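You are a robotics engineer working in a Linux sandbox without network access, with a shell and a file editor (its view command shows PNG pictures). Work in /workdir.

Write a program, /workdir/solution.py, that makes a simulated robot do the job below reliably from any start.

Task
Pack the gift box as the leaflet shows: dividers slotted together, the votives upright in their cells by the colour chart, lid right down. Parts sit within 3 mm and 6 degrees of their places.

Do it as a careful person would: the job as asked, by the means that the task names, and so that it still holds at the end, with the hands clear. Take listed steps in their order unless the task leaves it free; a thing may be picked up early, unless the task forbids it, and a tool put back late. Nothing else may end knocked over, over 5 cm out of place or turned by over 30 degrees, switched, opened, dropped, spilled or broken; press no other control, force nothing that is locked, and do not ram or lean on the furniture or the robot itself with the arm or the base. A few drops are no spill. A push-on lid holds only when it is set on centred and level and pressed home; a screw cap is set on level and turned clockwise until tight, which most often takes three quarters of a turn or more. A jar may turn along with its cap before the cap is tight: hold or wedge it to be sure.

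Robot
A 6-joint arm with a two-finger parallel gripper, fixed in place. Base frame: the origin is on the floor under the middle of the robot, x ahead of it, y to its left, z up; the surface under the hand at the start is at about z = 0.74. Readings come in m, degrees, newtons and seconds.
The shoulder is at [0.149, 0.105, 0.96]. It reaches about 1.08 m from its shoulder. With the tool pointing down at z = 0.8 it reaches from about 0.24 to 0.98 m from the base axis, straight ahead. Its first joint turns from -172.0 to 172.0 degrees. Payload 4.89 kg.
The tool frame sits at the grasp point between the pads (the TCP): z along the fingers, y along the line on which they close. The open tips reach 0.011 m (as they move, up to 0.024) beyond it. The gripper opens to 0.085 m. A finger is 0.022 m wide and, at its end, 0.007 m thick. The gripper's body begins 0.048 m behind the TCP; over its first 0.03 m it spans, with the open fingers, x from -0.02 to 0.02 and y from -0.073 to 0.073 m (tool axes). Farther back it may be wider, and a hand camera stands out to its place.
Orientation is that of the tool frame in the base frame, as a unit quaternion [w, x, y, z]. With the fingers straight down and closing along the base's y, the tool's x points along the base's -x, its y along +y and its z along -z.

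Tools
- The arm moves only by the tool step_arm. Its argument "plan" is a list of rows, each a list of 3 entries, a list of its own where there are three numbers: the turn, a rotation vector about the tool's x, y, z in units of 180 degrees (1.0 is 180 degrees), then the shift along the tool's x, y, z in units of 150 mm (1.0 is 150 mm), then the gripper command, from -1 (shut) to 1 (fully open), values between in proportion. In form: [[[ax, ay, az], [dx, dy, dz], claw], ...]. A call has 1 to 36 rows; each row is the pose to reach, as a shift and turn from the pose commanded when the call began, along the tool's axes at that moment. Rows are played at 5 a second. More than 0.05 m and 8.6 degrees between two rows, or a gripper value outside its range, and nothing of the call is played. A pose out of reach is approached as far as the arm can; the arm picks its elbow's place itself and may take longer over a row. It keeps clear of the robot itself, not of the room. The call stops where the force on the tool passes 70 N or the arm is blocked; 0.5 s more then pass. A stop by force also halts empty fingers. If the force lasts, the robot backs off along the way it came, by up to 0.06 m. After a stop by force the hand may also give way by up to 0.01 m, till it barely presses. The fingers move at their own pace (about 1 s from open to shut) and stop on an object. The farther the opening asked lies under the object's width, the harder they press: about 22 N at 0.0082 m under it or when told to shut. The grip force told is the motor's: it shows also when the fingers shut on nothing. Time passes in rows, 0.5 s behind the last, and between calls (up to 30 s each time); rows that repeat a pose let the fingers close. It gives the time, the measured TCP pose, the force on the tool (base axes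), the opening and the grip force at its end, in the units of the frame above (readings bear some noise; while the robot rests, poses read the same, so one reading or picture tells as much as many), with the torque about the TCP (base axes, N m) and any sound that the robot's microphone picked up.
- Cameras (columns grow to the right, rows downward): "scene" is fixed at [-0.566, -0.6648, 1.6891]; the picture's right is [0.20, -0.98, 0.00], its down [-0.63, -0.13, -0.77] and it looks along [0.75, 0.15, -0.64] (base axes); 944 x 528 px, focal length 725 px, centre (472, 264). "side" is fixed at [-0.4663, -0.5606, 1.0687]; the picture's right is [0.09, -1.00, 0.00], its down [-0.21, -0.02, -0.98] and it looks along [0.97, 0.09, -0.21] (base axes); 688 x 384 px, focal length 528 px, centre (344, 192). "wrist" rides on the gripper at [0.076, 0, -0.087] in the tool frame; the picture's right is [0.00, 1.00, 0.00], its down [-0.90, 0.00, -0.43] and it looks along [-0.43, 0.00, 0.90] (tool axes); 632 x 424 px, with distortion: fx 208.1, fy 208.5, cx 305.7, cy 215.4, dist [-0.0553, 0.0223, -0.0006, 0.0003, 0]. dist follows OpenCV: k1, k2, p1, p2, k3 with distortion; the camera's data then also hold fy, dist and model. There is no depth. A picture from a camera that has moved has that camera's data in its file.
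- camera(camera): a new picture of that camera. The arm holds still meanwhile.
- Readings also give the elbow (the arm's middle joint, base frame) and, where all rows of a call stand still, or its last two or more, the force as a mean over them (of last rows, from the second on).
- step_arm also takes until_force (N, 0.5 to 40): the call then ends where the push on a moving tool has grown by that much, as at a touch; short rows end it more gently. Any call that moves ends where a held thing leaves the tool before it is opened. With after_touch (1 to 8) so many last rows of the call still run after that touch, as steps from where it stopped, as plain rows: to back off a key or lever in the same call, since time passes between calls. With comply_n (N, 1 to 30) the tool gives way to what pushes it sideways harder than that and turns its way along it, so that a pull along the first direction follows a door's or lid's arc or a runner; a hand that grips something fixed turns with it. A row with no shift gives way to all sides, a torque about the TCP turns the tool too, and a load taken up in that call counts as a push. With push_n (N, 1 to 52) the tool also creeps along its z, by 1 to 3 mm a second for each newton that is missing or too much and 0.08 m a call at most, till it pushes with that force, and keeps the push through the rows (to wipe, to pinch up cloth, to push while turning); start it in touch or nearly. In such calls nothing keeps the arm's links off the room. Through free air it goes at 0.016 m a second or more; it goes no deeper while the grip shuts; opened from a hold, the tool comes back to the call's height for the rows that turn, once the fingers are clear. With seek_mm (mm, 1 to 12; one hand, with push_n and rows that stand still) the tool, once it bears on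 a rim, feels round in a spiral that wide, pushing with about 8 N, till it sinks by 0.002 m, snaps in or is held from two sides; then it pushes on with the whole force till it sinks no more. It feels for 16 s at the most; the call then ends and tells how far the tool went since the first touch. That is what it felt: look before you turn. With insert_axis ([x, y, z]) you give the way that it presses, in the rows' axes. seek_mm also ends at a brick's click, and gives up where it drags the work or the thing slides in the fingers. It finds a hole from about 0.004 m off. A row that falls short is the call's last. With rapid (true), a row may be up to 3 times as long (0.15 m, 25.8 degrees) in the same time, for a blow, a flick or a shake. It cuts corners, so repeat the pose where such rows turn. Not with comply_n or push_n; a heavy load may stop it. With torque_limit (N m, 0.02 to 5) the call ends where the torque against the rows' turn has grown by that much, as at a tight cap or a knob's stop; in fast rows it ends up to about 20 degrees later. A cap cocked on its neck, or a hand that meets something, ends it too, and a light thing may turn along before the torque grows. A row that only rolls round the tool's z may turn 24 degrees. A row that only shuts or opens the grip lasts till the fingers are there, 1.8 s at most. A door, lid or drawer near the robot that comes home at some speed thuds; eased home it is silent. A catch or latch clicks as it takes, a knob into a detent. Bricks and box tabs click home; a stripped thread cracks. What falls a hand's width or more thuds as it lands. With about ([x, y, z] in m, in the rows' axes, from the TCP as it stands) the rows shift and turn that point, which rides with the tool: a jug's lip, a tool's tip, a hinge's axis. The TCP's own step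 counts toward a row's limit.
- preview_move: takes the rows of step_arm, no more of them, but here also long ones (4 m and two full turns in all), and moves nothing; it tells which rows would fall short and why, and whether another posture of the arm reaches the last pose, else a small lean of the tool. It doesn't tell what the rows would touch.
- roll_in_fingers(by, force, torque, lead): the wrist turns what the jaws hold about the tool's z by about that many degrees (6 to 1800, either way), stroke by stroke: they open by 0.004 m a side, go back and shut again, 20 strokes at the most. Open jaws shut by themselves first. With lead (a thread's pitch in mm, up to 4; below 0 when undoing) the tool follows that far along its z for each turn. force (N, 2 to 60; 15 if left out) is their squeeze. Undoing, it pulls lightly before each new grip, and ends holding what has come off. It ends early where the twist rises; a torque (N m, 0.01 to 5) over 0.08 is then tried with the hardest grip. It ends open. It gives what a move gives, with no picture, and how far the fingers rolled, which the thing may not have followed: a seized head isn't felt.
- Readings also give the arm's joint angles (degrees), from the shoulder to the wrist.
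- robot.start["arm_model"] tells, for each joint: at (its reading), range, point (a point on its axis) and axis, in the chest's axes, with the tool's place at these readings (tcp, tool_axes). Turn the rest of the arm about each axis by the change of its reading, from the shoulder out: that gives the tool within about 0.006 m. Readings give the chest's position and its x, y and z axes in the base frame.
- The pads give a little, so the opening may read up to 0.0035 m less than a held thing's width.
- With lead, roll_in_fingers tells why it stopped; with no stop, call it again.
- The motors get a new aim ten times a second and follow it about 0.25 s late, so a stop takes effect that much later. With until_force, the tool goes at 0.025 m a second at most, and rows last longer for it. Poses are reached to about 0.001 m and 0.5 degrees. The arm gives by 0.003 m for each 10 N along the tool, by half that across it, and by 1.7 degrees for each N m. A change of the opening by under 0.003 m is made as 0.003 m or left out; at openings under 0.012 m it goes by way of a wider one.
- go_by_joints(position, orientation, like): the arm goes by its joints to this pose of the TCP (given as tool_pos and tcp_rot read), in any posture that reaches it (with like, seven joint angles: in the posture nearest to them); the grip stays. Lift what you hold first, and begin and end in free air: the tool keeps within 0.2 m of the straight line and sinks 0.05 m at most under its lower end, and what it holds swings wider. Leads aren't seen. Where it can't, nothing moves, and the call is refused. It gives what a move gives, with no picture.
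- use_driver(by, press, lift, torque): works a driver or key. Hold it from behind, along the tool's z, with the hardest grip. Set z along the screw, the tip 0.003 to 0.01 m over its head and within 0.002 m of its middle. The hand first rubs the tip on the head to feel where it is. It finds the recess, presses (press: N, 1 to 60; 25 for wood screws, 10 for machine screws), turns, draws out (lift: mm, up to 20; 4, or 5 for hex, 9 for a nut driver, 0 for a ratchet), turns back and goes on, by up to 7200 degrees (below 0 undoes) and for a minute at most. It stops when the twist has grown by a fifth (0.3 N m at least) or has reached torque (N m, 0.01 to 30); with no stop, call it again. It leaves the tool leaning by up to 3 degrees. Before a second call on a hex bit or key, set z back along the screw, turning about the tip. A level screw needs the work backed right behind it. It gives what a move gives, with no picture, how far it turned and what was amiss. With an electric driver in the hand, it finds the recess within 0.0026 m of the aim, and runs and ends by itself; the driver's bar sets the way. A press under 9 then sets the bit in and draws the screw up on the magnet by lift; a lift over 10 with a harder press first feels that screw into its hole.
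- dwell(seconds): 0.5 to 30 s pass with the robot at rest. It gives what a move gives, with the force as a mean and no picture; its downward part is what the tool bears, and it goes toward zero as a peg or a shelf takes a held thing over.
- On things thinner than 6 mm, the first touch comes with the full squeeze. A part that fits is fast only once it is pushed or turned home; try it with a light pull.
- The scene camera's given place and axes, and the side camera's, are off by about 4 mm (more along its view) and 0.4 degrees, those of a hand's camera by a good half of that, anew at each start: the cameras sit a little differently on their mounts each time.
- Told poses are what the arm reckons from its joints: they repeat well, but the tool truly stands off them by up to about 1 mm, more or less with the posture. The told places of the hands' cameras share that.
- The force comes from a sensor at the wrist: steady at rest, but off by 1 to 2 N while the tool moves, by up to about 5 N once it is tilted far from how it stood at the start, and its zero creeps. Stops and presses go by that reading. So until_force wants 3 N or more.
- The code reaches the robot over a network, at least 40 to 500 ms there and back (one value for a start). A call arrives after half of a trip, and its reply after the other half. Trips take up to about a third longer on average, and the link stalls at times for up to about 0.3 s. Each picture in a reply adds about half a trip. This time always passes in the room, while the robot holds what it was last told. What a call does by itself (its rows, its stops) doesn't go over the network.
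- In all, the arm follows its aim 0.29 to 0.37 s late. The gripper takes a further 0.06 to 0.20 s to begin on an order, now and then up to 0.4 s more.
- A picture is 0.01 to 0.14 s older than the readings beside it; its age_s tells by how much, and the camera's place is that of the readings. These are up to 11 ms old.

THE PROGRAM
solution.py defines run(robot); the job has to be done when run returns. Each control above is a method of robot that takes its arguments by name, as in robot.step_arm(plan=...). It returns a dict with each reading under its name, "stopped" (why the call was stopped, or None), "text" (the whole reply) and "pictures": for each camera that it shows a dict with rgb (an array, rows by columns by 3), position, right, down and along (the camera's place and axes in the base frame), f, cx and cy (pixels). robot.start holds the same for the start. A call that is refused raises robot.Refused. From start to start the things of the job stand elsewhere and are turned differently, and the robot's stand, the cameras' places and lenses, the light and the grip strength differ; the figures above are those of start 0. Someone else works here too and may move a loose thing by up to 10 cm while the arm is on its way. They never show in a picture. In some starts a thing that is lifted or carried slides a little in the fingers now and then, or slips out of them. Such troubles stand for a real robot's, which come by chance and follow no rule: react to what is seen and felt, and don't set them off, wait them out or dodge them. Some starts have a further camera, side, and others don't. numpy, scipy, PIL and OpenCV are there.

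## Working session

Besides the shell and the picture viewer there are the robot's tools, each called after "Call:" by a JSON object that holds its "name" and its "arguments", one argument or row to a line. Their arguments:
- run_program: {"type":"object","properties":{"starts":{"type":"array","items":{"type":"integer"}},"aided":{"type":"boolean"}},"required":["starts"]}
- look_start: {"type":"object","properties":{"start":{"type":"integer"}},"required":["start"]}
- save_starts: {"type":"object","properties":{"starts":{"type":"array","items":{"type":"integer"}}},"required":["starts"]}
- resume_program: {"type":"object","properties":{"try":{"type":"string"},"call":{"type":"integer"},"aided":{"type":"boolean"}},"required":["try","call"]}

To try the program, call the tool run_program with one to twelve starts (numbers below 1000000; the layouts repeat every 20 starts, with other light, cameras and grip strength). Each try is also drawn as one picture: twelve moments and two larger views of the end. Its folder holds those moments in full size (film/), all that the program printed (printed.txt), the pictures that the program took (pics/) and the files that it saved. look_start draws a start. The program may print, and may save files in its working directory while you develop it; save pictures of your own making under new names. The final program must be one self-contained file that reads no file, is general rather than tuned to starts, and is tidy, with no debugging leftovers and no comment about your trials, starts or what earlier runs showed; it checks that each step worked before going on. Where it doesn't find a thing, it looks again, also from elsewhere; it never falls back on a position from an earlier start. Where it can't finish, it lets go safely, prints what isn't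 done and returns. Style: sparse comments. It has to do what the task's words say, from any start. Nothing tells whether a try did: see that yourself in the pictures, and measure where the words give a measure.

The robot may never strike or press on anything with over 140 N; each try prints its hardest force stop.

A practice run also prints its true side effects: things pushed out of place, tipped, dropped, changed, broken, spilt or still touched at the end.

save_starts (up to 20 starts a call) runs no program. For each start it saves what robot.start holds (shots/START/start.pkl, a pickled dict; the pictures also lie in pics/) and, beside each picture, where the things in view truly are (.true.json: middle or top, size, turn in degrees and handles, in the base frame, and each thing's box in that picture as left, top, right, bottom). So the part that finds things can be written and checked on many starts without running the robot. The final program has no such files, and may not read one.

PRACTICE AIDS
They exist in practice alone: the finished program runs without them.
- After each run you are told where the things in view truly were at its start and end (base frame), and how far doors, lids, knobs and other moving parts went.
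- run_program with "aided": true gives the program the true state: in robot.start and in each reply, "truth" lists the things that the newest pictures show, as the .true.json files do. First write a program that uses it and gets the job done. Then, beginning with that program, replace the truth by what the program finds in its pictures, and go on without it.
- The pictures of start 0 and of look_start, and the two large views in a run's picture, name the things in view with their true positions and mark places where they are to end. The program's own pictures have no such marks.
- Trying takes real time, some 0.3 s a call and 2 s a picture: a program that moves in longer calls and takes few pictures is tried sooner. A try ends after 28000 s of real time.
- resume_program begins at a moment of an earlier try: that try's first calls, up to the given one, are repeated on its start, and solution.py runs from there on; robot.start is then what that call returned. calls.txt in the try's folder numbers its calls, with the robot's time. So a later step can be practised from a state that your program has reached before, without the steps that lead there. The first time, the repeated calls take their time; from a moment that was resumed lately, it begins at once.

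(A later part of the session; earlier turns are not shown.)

View /workdir/pics/w1.png

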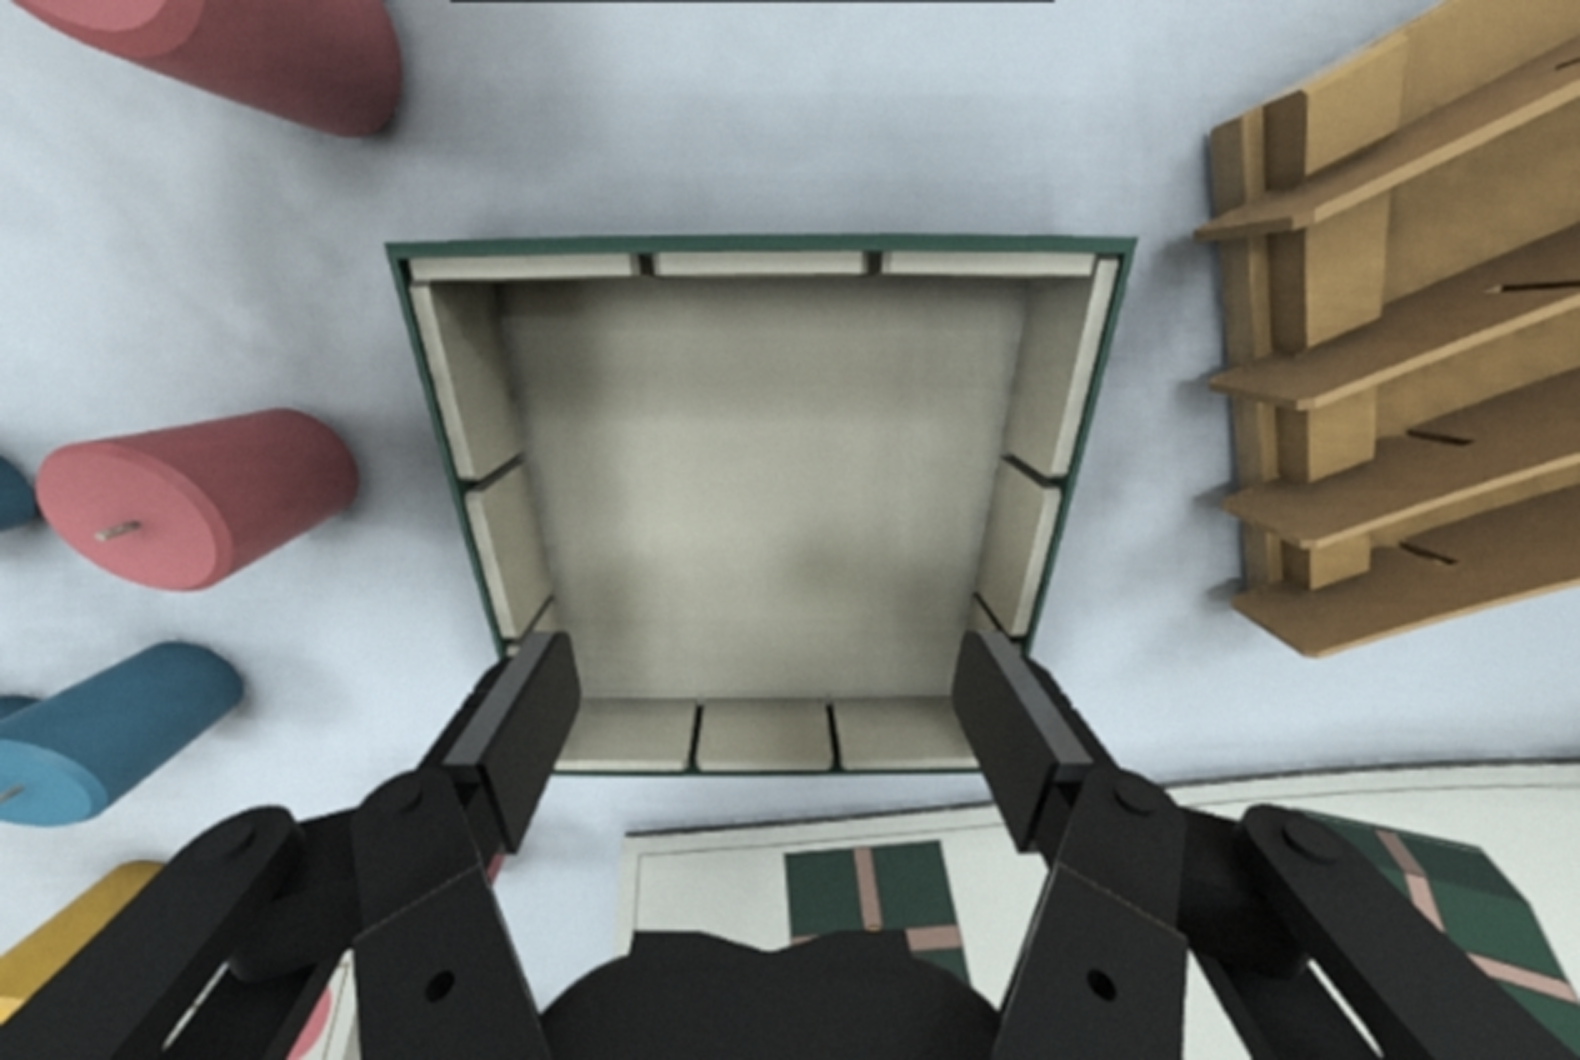

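View /workdir/pics/w6.png

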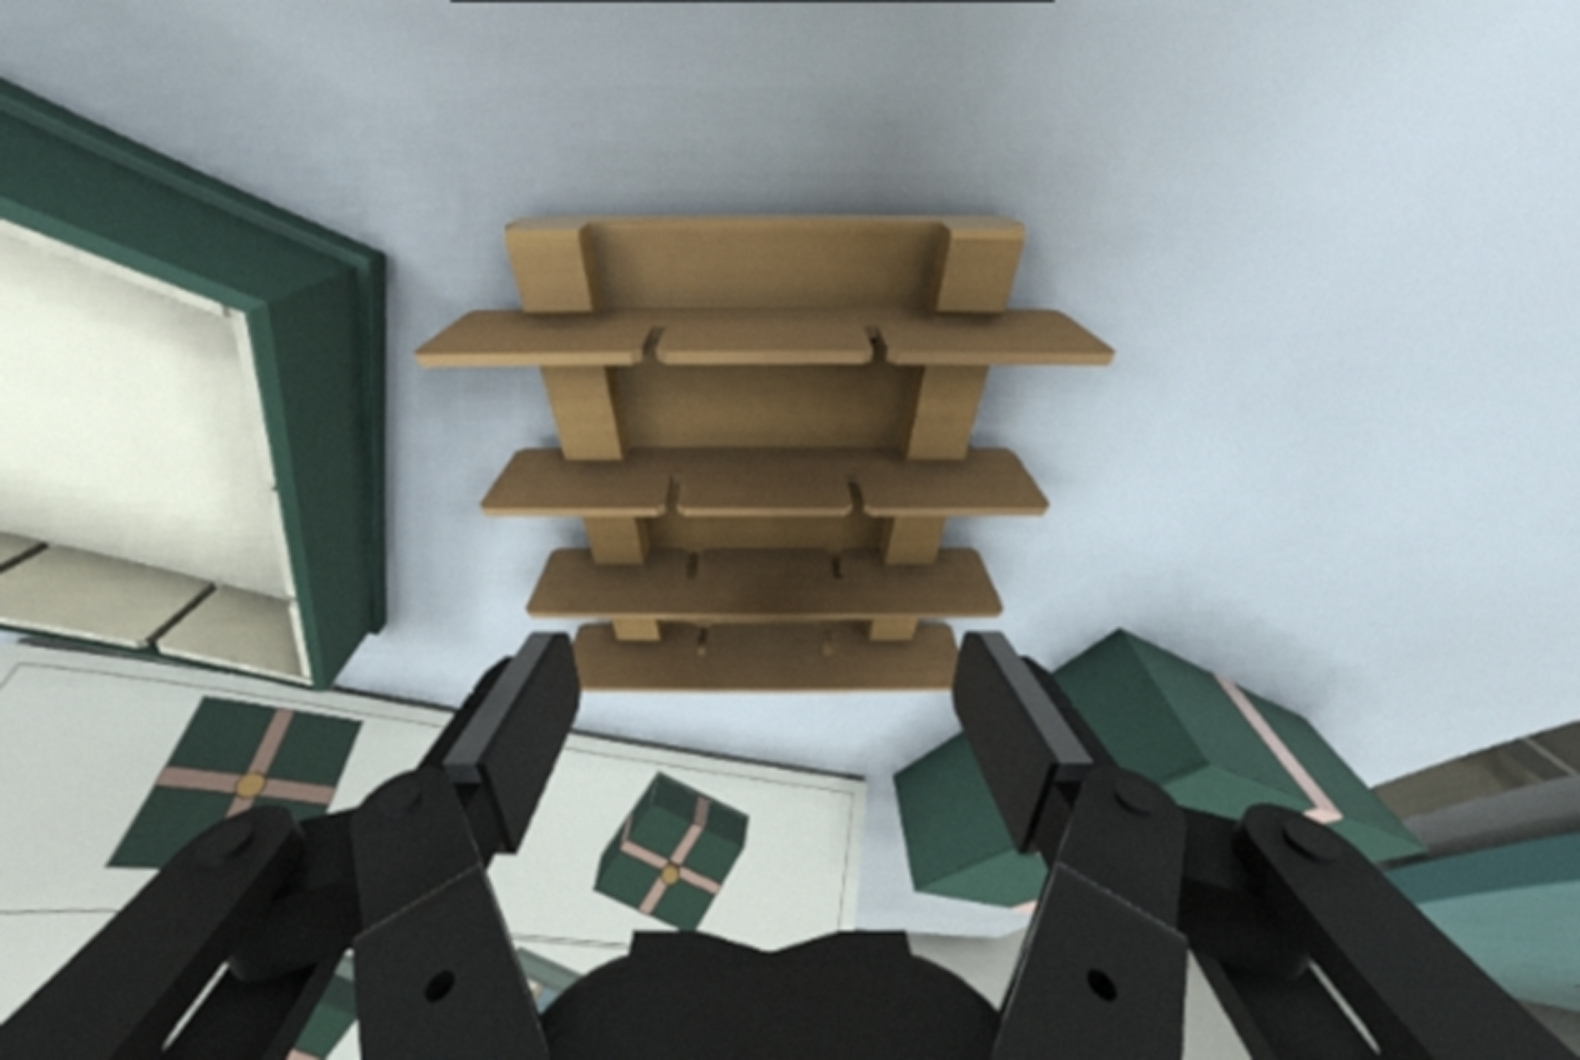

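View /workdir/pics/w11.png

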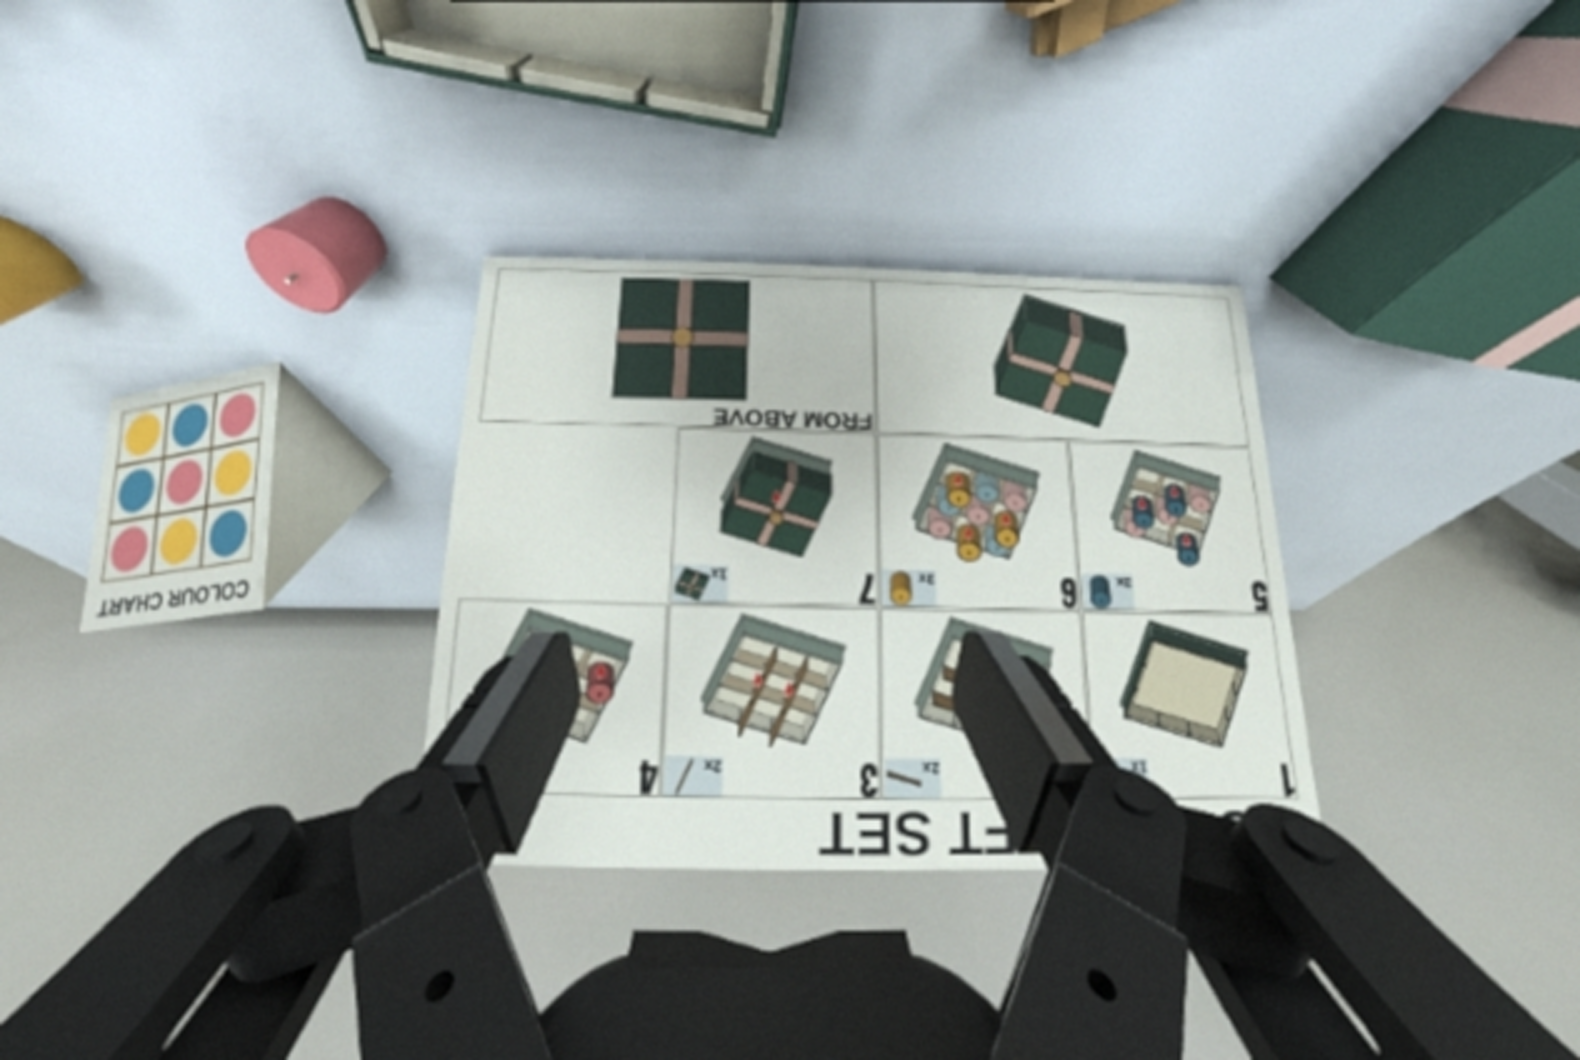

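View /workdir/pics/w2.png

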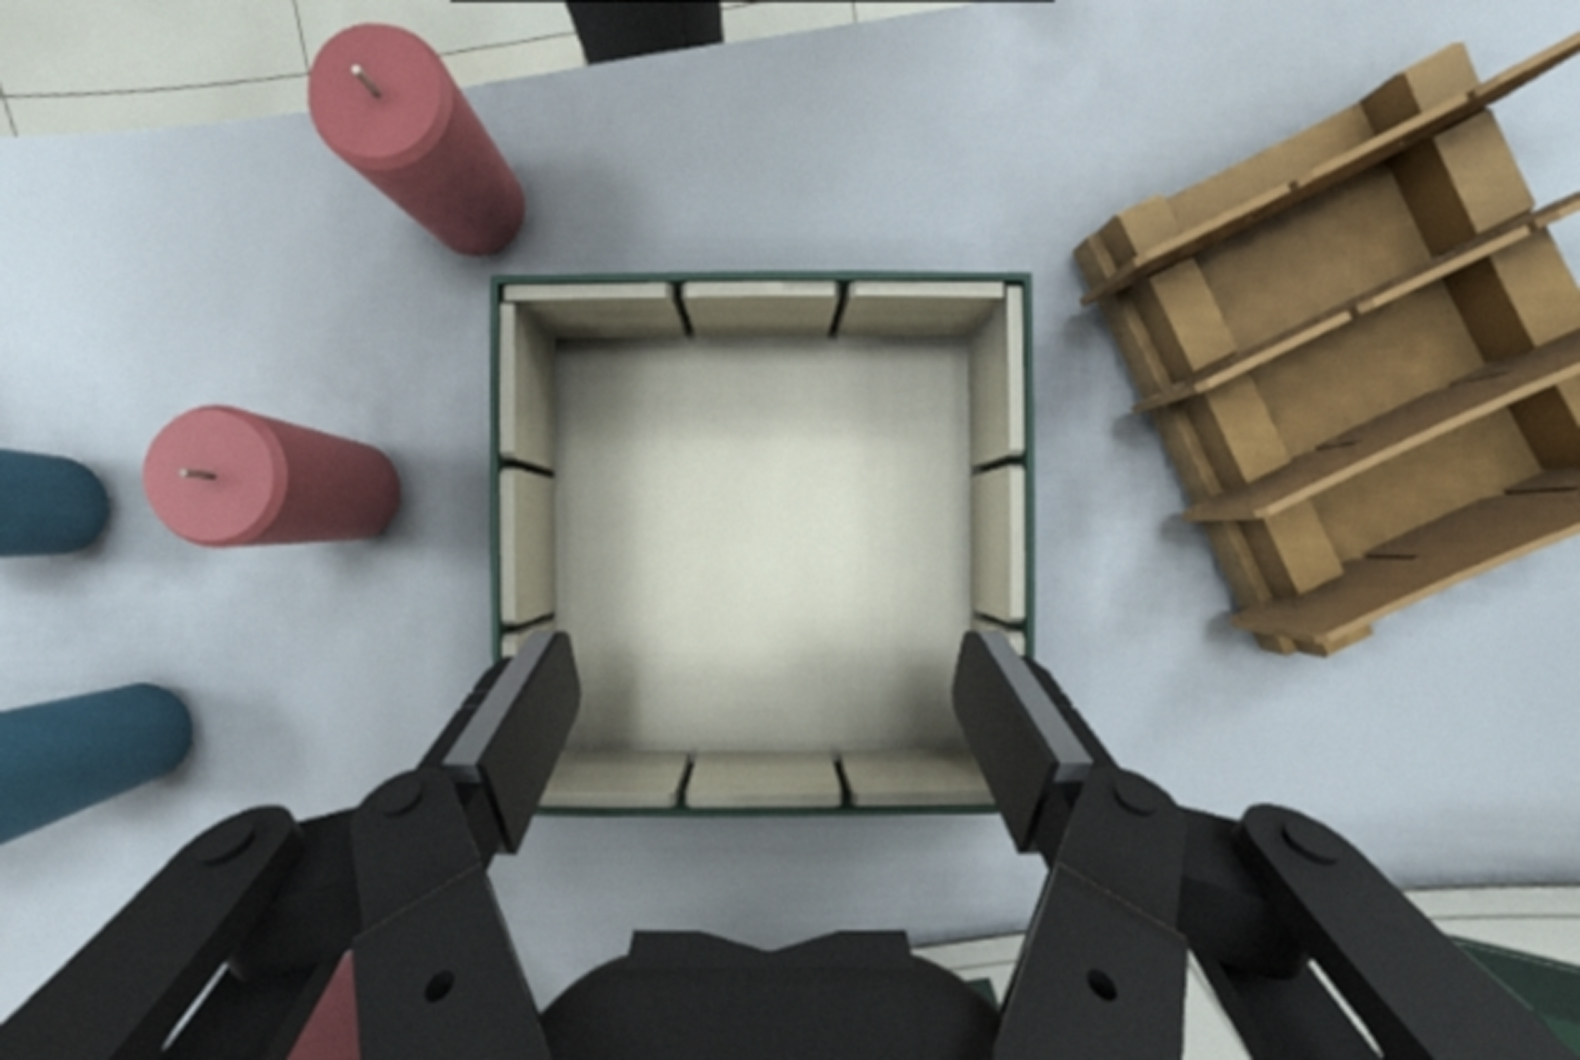

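View /workdir/pics/w7.png

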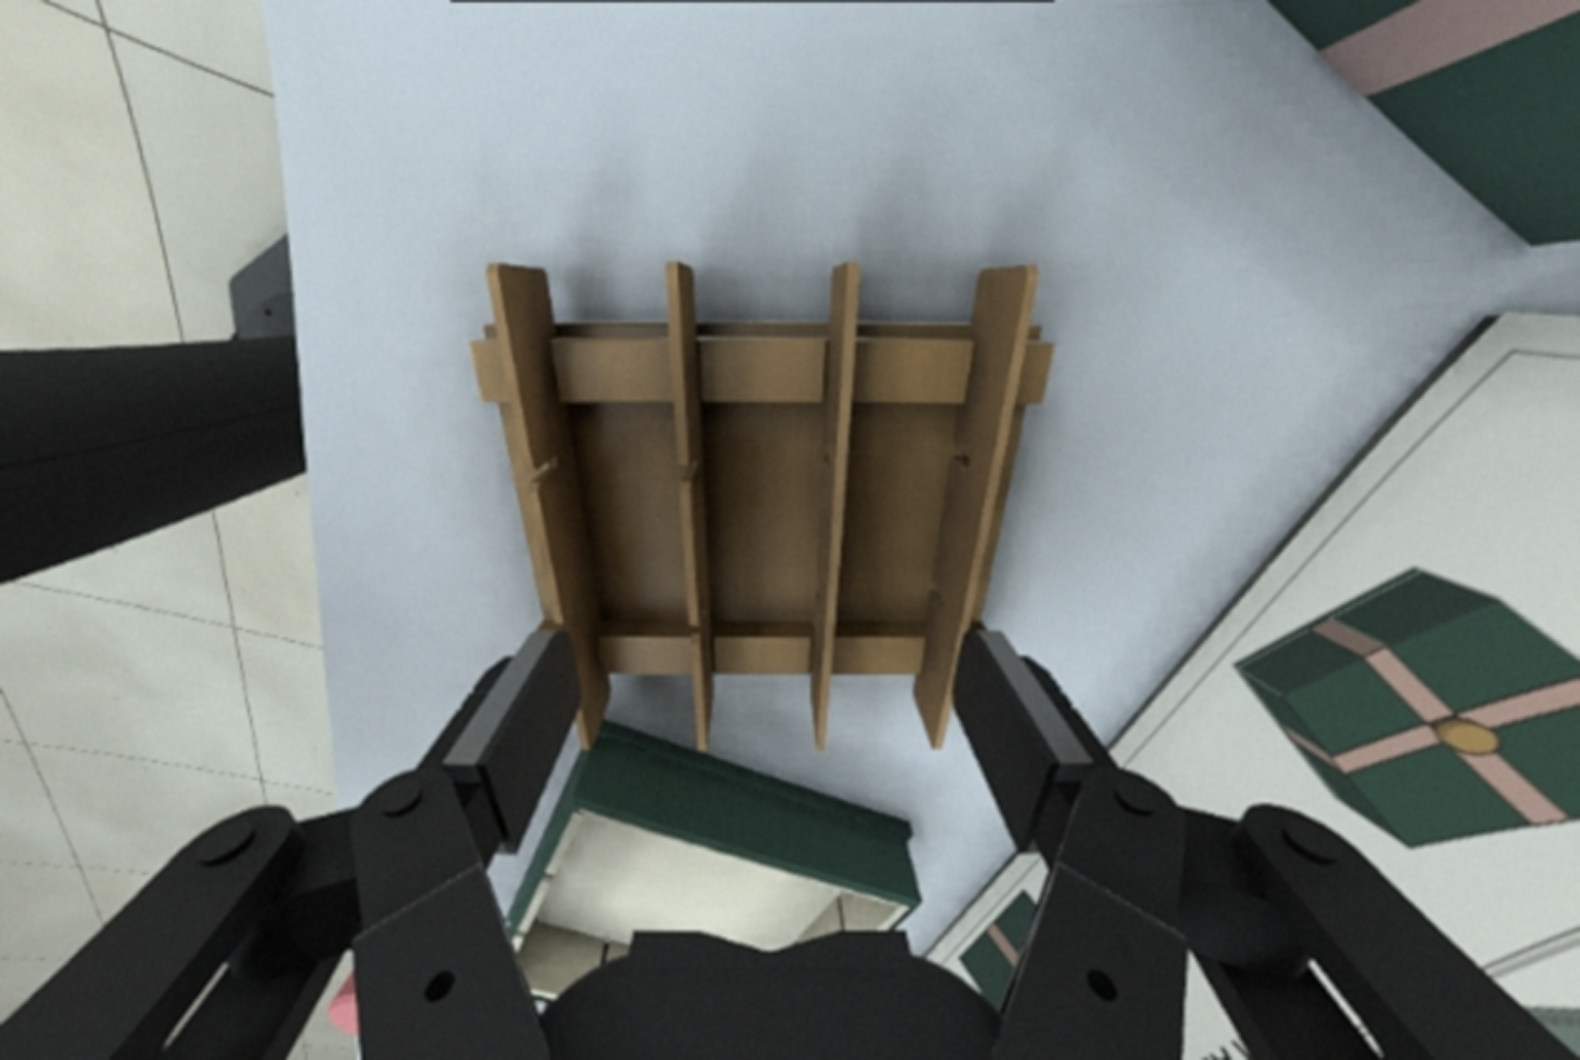

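View /workdir/pics/w9.png

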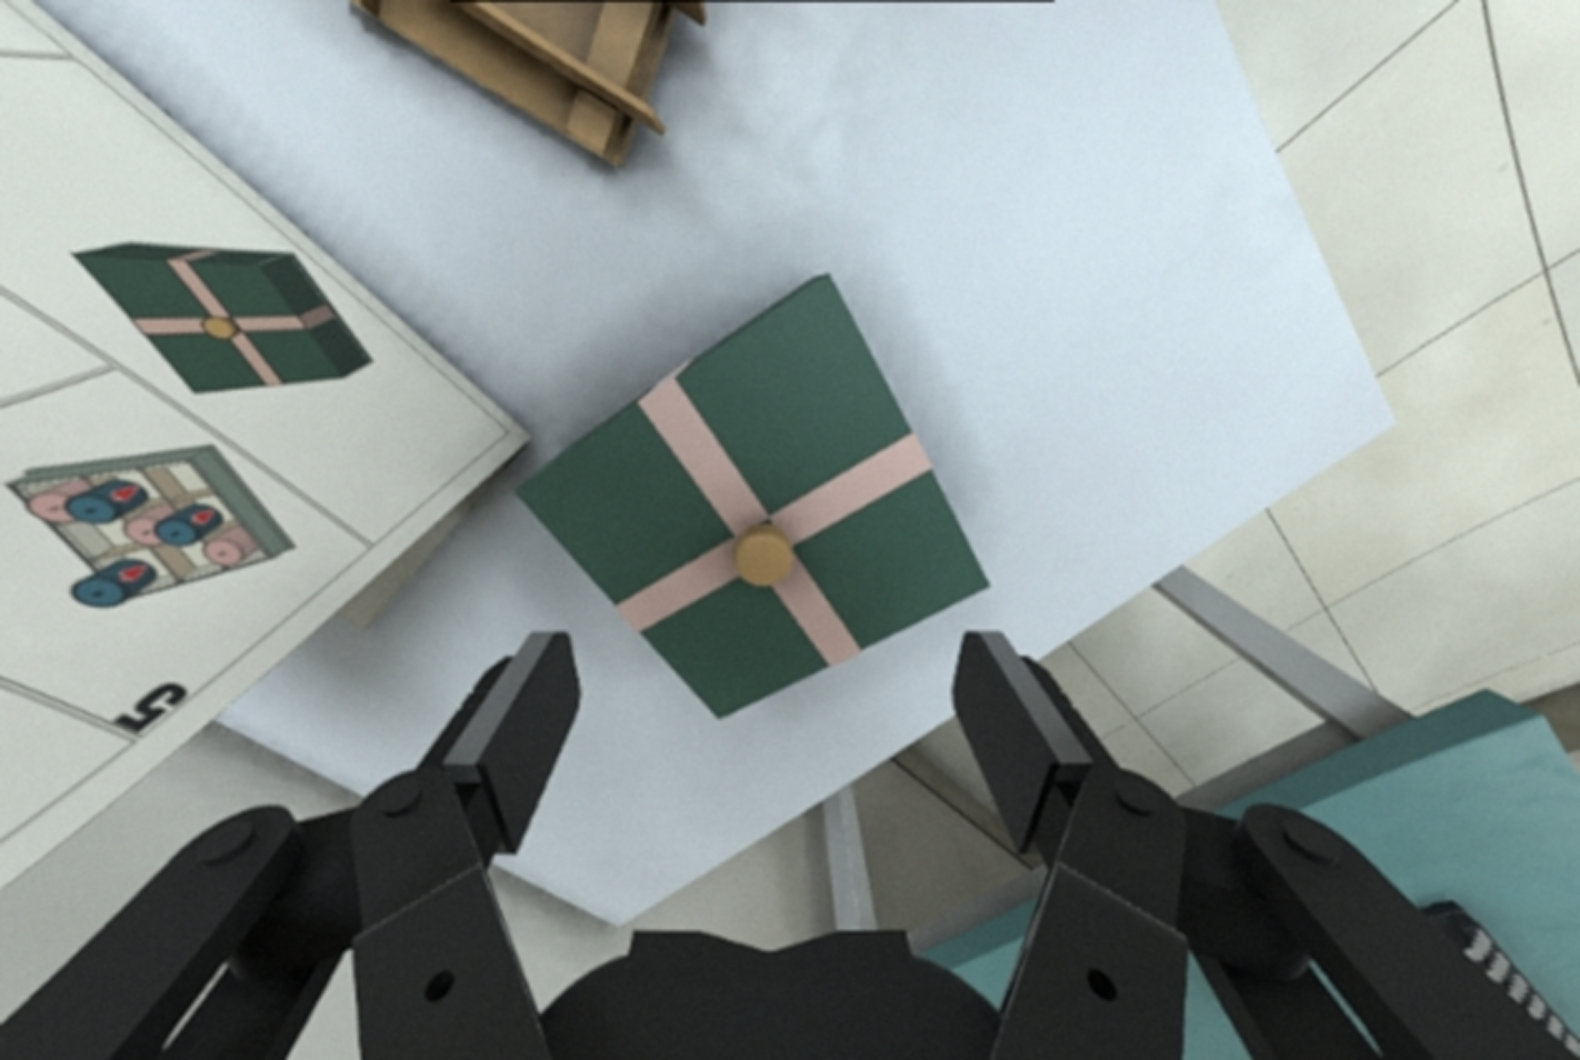

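```bash
cd /workdir; cat > solution.py <<'E'
import numpy as np, pickle
from scipy.spatial.transform import Rotation as Rot

def down(yaw, pitch=0):
    return Rot.from_euler('z', yaw, degrees=True).as_matrix() @ np.diag([-1.,1,-1]) @ Rot.from_euler('y', pitch, degrees=True).as_matrix()

def run(robot):
    st = {'r': robot.start}
    T = robot.start['truth']
    log = []
    def pose():
        r = st['r']; q = r['tcp_rot']
        return np.array(r['tool_pos']), Rot.from_quat([q[1], q[2], q[3], q[0]]).as_matrix()
    def go(p, R, claw=1, rest=1):
        p0, R0 = pose()
        d = R0.T @ (np.array(p) - p0); w = Rot.from_matrix(R0.T @ R).as_rotvec(degrees=True)
        n = int(max(np.linalg.norm(d) / .04, np.linalg.norm(w) / 8)) + 1
        plan = [[list(w * k / n / 180), list(d * k / n / .15), claw] for k in range(1, n + 1)]
        plan += [plan[-1]] * rest
        st['r'] = r = robot.step_arm(plan=plan)
        log.append((n, np.round((pose()[0] - p)*1000, 1), np.round(Rot.from_matrix(pose()[1] @ R.T).as_rotvec(degrees=True),2), r['gripper_width']))
    shots = []
    def shot(tag):
        r = robot.camera(camera='wrist')
        shots.append((tag, r['pictures']['wrist'], st['r']))
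    g = lambda n: [t for t in T if t['name']==n][0]
    box = g('gift box')['centre']; rack = [t for t in T if t['name']=='card divider']; ry = (rack[0]['yaw']+180)%180-180; rack=np.mean([t['centre'] for t in rack],0); lid = g('gift lid')['centre']
    by = g('gift box')['yaw'] % 90 - 90
    def view(tag, c, z, yaw, pitch, dist, claw=1):
        R = down(yaw, pitch)
        along = R @ np.array([-.43, 0, .9])
        cam = np.array([c[0], c[1], z]) - along * dist
        go(cam - R @ np.array([.076, 0, -.087]), R, claw)
        shot(tag)
    for yaw in (by+90, by+45, by, by-45, by-90):
        go([box[0], box[1], .84], down(yaw)); 
        for k in range(2): go([box[0], box[1], .84], down(yaw), rest=0)
        shot('box')
    view('box', box, .76, by, 25, .16)
    view('box', box, .76, by, -15, .2)
    view('box', box, .76, by, 10, .3)
    view('box', box, .76, by, 0, .17, claw=-1)
    view('box', box, .76, by, 0, .17, claw=-.9)
    view('box', box, .76, by, 0, .17, claw=-.5)
    view('box', box, .76, by, 0, .17, claw=0)
    view('rack', rack, .77, ry+90, 0, .25)
    view('rack', rack, .77, ry+90, -25, .18)
    view('rack', rack, .77, ry+90, 20, .16)
    view('rack', rack, .77, ry+45, 0, .17)
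    view('rack', rack, .77, ry, 0, .17)
    view('rack', rack, .77, ry+90, 0, .3)
    view('lid', lid, .8, 0, 0, .25)
    view('lid', lid, .8, 0, -25, .22)
    view('lid', lid, .8, 40, 0, .19)
    view('lid', lid, .8, -40, 0, .19)
    view('all', rack, .77, -28, 0, .45)
    view('all', box, .77, -45, 10, .5)
    v = [t['centre'] for t in T if t['name']=='votive']
    view('vot', np.mean(v,0), .77, -60, 0, .35)
    view('vot', v[6], .77, -60, 0, .16)
    view('vot', v[6], .77, -60, -30, .16)
    view('vot', v[6], .77, -10, 0, .16)
    pickle.dump(shots, open('shots.pkl', 'wb'))
    for l in log[:23]: print(*l)
E
```

```text
(no output)
```

Call:
{"name": "run_program", "arguments": {
  "starts": [0],
  "aided": true
}}

```text
start 0: the program ran to its end; ended at 77 s after 66 calls; force stops 0; side effects: none; picture: runs/004_start0/film.png
truly, at the start (base frame, m): gift box middle [0.46, -0.407, 0.76], turned -144.0 degrees; card divider middle [0.534, -0.214, 0.767], turned -118.0 degrees; card divider middle [0.569, -0.233, 0.767], turned -118.0 degrees; card divider middle [0.604, -0.252, 0.767], turned -118.0 degrees; card divider middle [0.64, -0.271, 0.767], turned -118.0 degrees; votive middle [0.305, -0.37, 0.768], turned -127.0 degrees; votive middle [0.328, -0.479, 0.768], turned 71.0 degrees; votive middle [0.443, -0.618, 0.768], turned 114.0 degrees; votive middle [0.244, -0.547, 0.768], turned 35.0 degrees; votive middle [0.316, -0.596, 0.768], turned 55.0 degrees; votive middle [0.271, -0.66, 0.768], turned -171.0 degrees; votive middle [0.165, -0.565, 0.768], turned 159.0 degrees; votive middle [0.207, -0.697, 0.768], turned 175.0 degrees; votive middle [0.327, -0.752, 0.768], turned 95.0 degrees; gift lid middle [0.841, -0.164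, 0.782], turned 123.0 degrees; divider rack middle [0.587, -0.243, 0.751], turned -118.0 degrees
truly, at the end (base frame, m): gift box middle [0.46, -0.407, 0.76], turned -144.0 degrees; card divider middle [0.534, -0.214, 0.767], turned -118.0 degrees; card divider middle [0.569, -0.233, 0.767], turned -118.0 degrees; card divider middle [0.604, -0.252, 0.767], turned -118.0 degrees; card divider middle [0.64, -0.271, 0.767], turned -118.0 degrees; votive middle [0.305, -0.37, 0.768], turned -127.0 degrees; votive middle [0.328, -0.479, 0.768], turned 71.0 degrees; votive middle [0.443, -0.618, 0.768], turned 114.0 degrees; votive middle [0.244, -0.547, 0.768], turned 35.0 degrees; votive middle [0.316, -0.596, 0.768], turned 55.0 degrees; votive middle [0.271, -0.66, 0.768], turned -171.0 degrees; votive middle [0.165, -0.565, 0.768], turned 159.0 degrees; votive middle [0.207, -0.697, 0.768], turned 175.0 degrees; votive middle [0.327, -0.752, 0.768], turned 95.0 degrees; gift lid middle [0.841, -0.164, 0.782], turned 123.0 degrees; colour chart middle [0.434, -0.824, 0.809], turned -123.0 degrees
8 [ 0.4 -0.1  0.4] [-0.04  0.11 -0.11] 0.0851
1 [-0.3  0.  -0.5] [-0.04  0.11 -0.25] 0.0851
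1 [-0.3  0.2  0.8] [-0.11 -0.4   0.25] 0.0851
6 [-0.1 -0.1  0. ] [ 0.11 -0.01 -0.06] 0.0851
1 [-0.1 -0.1 -0.1] [ 0.11 -0.01  0.05] 0.0851
1 [0.9 0.4 0. ] [ 0.11 -0.01  0.05] 0.0851
6 [-0.2  0.  -0.2] [0.  0.  0.1] 0.0851
1 [-0.2  0.  -0.2] [0.  0.  0.1] 0.0851
1 [-0.2  0.  -0.2] [0.  0.  0.1] 0.0851
6 [ 0.  -0.5 -0.1] [ 0.01  0.16 -0.08] 0.0851
1 [-0.2  0.3  0.8] [ 0.01  0.16 -0.01] 0.0851
1 [-0.1  0.5 -0.4] [ 0.01  0.16 -0.01] 0.0851
6 [ 0.7 -0.3 -0.3] [-0.37 -0.36  0.  ] 0.0851
1 [-0.2 -0.3  0. ] [ 0.11 -0.33  0.11] 0.0851
1 [-0.2 -0.3 -0.1] [0.04 0.25 0.11] 0.0851
12 [ 0.2 -0.1  0.3] [ 0.14 -0.   -0.41] 0.0851
6 [ 0.3  0.3 -0.2] [-0.24  0.04  0.23] 0.0851
4 [-1.   0.4  0.6] [ 0.1   0.13 -0.21] 0.0851
4 [ 0.5 -0.3 -0.6] [ 0.15  0.05 -0.26] 0.0
1 [ 0.5 -0.2  0.6] [0.05 0.1  0.25] 0.004
1 [-0.3 -0.5 -0.6] [-0.41 -0.05  0.25] 0.0209
1 [0.1 0.5 0.2] [ 0.05  0.1  -0.26] 0.0429
6 [-0.5  0.4  0.8] [ 0.22 -0.06 -0.13] 0.0851
```

```bash
cd /workdir; cat > vis.py <<'E'
import numpy as np, cv2, pickle
from scipy.spatial.transform import Rotation as Rot
from scipy.optimize import least_squares
from scipy import ndimage as ndi

class View:
    def __init__(s, pic, fix=None):
        s.rgb = pic['rgb']; s.f = pic['f']; s.fy = pic.get('fy', pic['f']); s.cx = pic['cx']; s.cy = pic['cy']
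        s.k = np.array(pic.get('dist', np.zeros(5)), float)
        u, _, vt = np.linalg.svd(np.array([pic['right'], pic['down'], pic['along']], float).T)
        s.R0 = u @ vt; s.p0 = np.array(pic['position'], float)
        s.set(np.zeros(6) if fix is None else fix)
    def set(s, fix):
        s.p = s.p0 + s.R0 @ fix[:3]; s.R = s.R0 @ Rot.from_rotvec(fix[3:6]).as_matrix()
    def project(s, P):
        c = (np.asarray(P) - s.p) @ s.R
        x, y = c[..., 0] / c[..., 2], c[..., 1] / c[..., 2]
        r = x*x + y*y; k1, k2, p1, p2, k3 = s.k
        g = 1 + r*(k1 + r*(k2 + r*k3))
        return np.stack([s.f*(x*g + 2*p1*x*y + p2*(r + 2*x*x)) + s.cx, s.fy*(y*g + p1*(r + 2*y*y) + 2*p2*x*y) + s.cy], -1)
    def rays(s, uv):
        uv = np.asarray(uv, float).reshape(-1,1,2)
        n = cv2.undistortPointsIter(uv, np.array([[s.f,0,s.cx],[0,s.fy,s.cy],[0,0,1]]), s.k, None, None, (3,30,1e-9)).reshape(-1,2)
        return np.c_[n, np.ones(len(n))] @ s.R.T
    def lift(s, uv, z):
        d = s.rays(uv); return s.p + d * ((z - s.p[2]) / d[:, 2])[:, None]
    def rect(s, o, a, b, half, res):
        g = np.arange(-half, half, res)
        P = np.array(o) + g[None, :, None]*np.array(a) + g[:, None, None]*np.array(b)
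        uv = s.project(P).astype(np.float32)
        return cv2.remap(s.rgb, uv[..., 0], uv[..., 1], cv2.INTER_CUBIC)
def Rz(a): return Rot.from_euler('z', a, degrees=True).as_matrix()
E
cat > t1.py <<'E'
from vis import *
S=pickle.load(open('runs/004_start0/shots.pkl','rb'))
ims=[cv2.resize(s[1]['rgb'][...,::-1],None,fx=.6,fy=.6,interpolation=cv2.INTER_AREA) for s in S]
while len(ims)%5: ims.append(ims[0]*0)
cv2.imwrite('pics/a.png',np.vstack([np.hstack(ims[i:i+5]) for i in range(0,len(ims),5)]))
# finger positions between starts
ims=[cv2.resize(pickle.load(open(f'shots/{i}/start.pkl','rb'))['pictures']['wrist']['rgb'][230:424,130:480,::-1],None,fx=1.3,fy=1.3) for i in range(12)]
cv2.imwrite('pics/b.png',np.vstack([np.hstack(ims[i:i+4]) for i in range(0,len(ims),4)]))
for i in range(6):
    s=pickle.load(open(f'shots/{i}/start.pkl','rb')); p=s['pictures']['wrist']; q=s['tcp_rot']; R=Rot.from_quat([*q[1:],q[0]]).as_matrix()
    v=View(p); print(R.T@(v.p-s['tool_pos']), (R.T@v.R).round(4).T.ravel(), p['f'],p['fy'],p['cx'],p['cy'],p['dist'])
A=[];B=[]
for t,p,s in S:
    q=s['tcp_rot']; R=Rot.from_quat([*q[1:],q[0]]).as_matrix(); v=View(p); A.append(R.T@(v.p-s['tool_pos'])); B.append(R.T@v.R)
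print(np.mean(A,0),np.std(A,0),np.mean(B,0))
E
python3 t1.py
```

```text
[ 7.51750996e-02 -5.01750996e-05 -8.74498249e-02] [-7.000e-04  1.000e+00  2.400e-03 -9.026e-01  4.000e-04 -4.304e-01
 -4.304e-01 -2.500e-03  9.026e-01] 208.1 208.5 305.7 215.4 [-0.0553  0.0223 -0.0006  0.0003  0.    ]
[ 0.0758 -0.0002 -0.0872] [-2.000e-04  1.000e+00 -1.200e-03 -9.022e-01 -6.000e-04 -4.312e-01
 -4.312e-01  1.000e-03  9.022e-01] 208.1 208.5 305.7 215.4 [-0.0553  0.0223 -0.0006  0.0003  0.    ]
[ 0.076   0.0004 -0.0871] [-4.000e-04  1.000e+00 -1.100e-03 -9.026e-01 -8.000e-04 -4.304e-01
 -4.304e-01  8.000e-04  9.026e-01] 208.1 208.5 305.7 215.4 [-0.0553  0.0223 -0.0006  0.0003  0.    ]
[ 0.07547405  0.0006     -0.08694923] [-1.500e-03  1.000e+00 -1.000e-04 -9.022e-01 -1.400e-03 -4.314e-01
 -4.314e-01 -6.000e-04  9.022e-01] 208.1 208.5 305.7 215.4 [-0.0553  0.0223 -0.0006  0.0003  0.    ]
[ 0.0751 -0.0003 -0.0873] [ 0.0028  1.     -0.0015 -0.9023  0.0019 -0.431  -0.431   0.0026  0.9023] 208.1 208.5 305.7 215.4 [-0.0553  0.0223 -0.0006  0.0003  0.    ]
[ 7.58e-02  1.00e-04 -8.71e-02] [-8.000e-04  1.000e+00  6.000e-04 -9.032e-01 -5.000e-04 -4.292e-01
 -4.292e-01 -9.000e-04  9.032e-01] 208.1 208.5 305.7 215.4 [-0.0553  0.0223 -0.0006  0.0003  0.    ]
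[ 0.07551719  0.0002947  -0.08715281] [0.00020833 0.00024605 0.00022795] [[-2.82182712e-04 -9.02429499e-01 -4.30835854e-01]
 [ 9.99998211e-01  2.39126392e-04 -1.15691874e-03]
 [ 1.14695266e-03 -4.30835571e-01  9.02428541e-01]]
```

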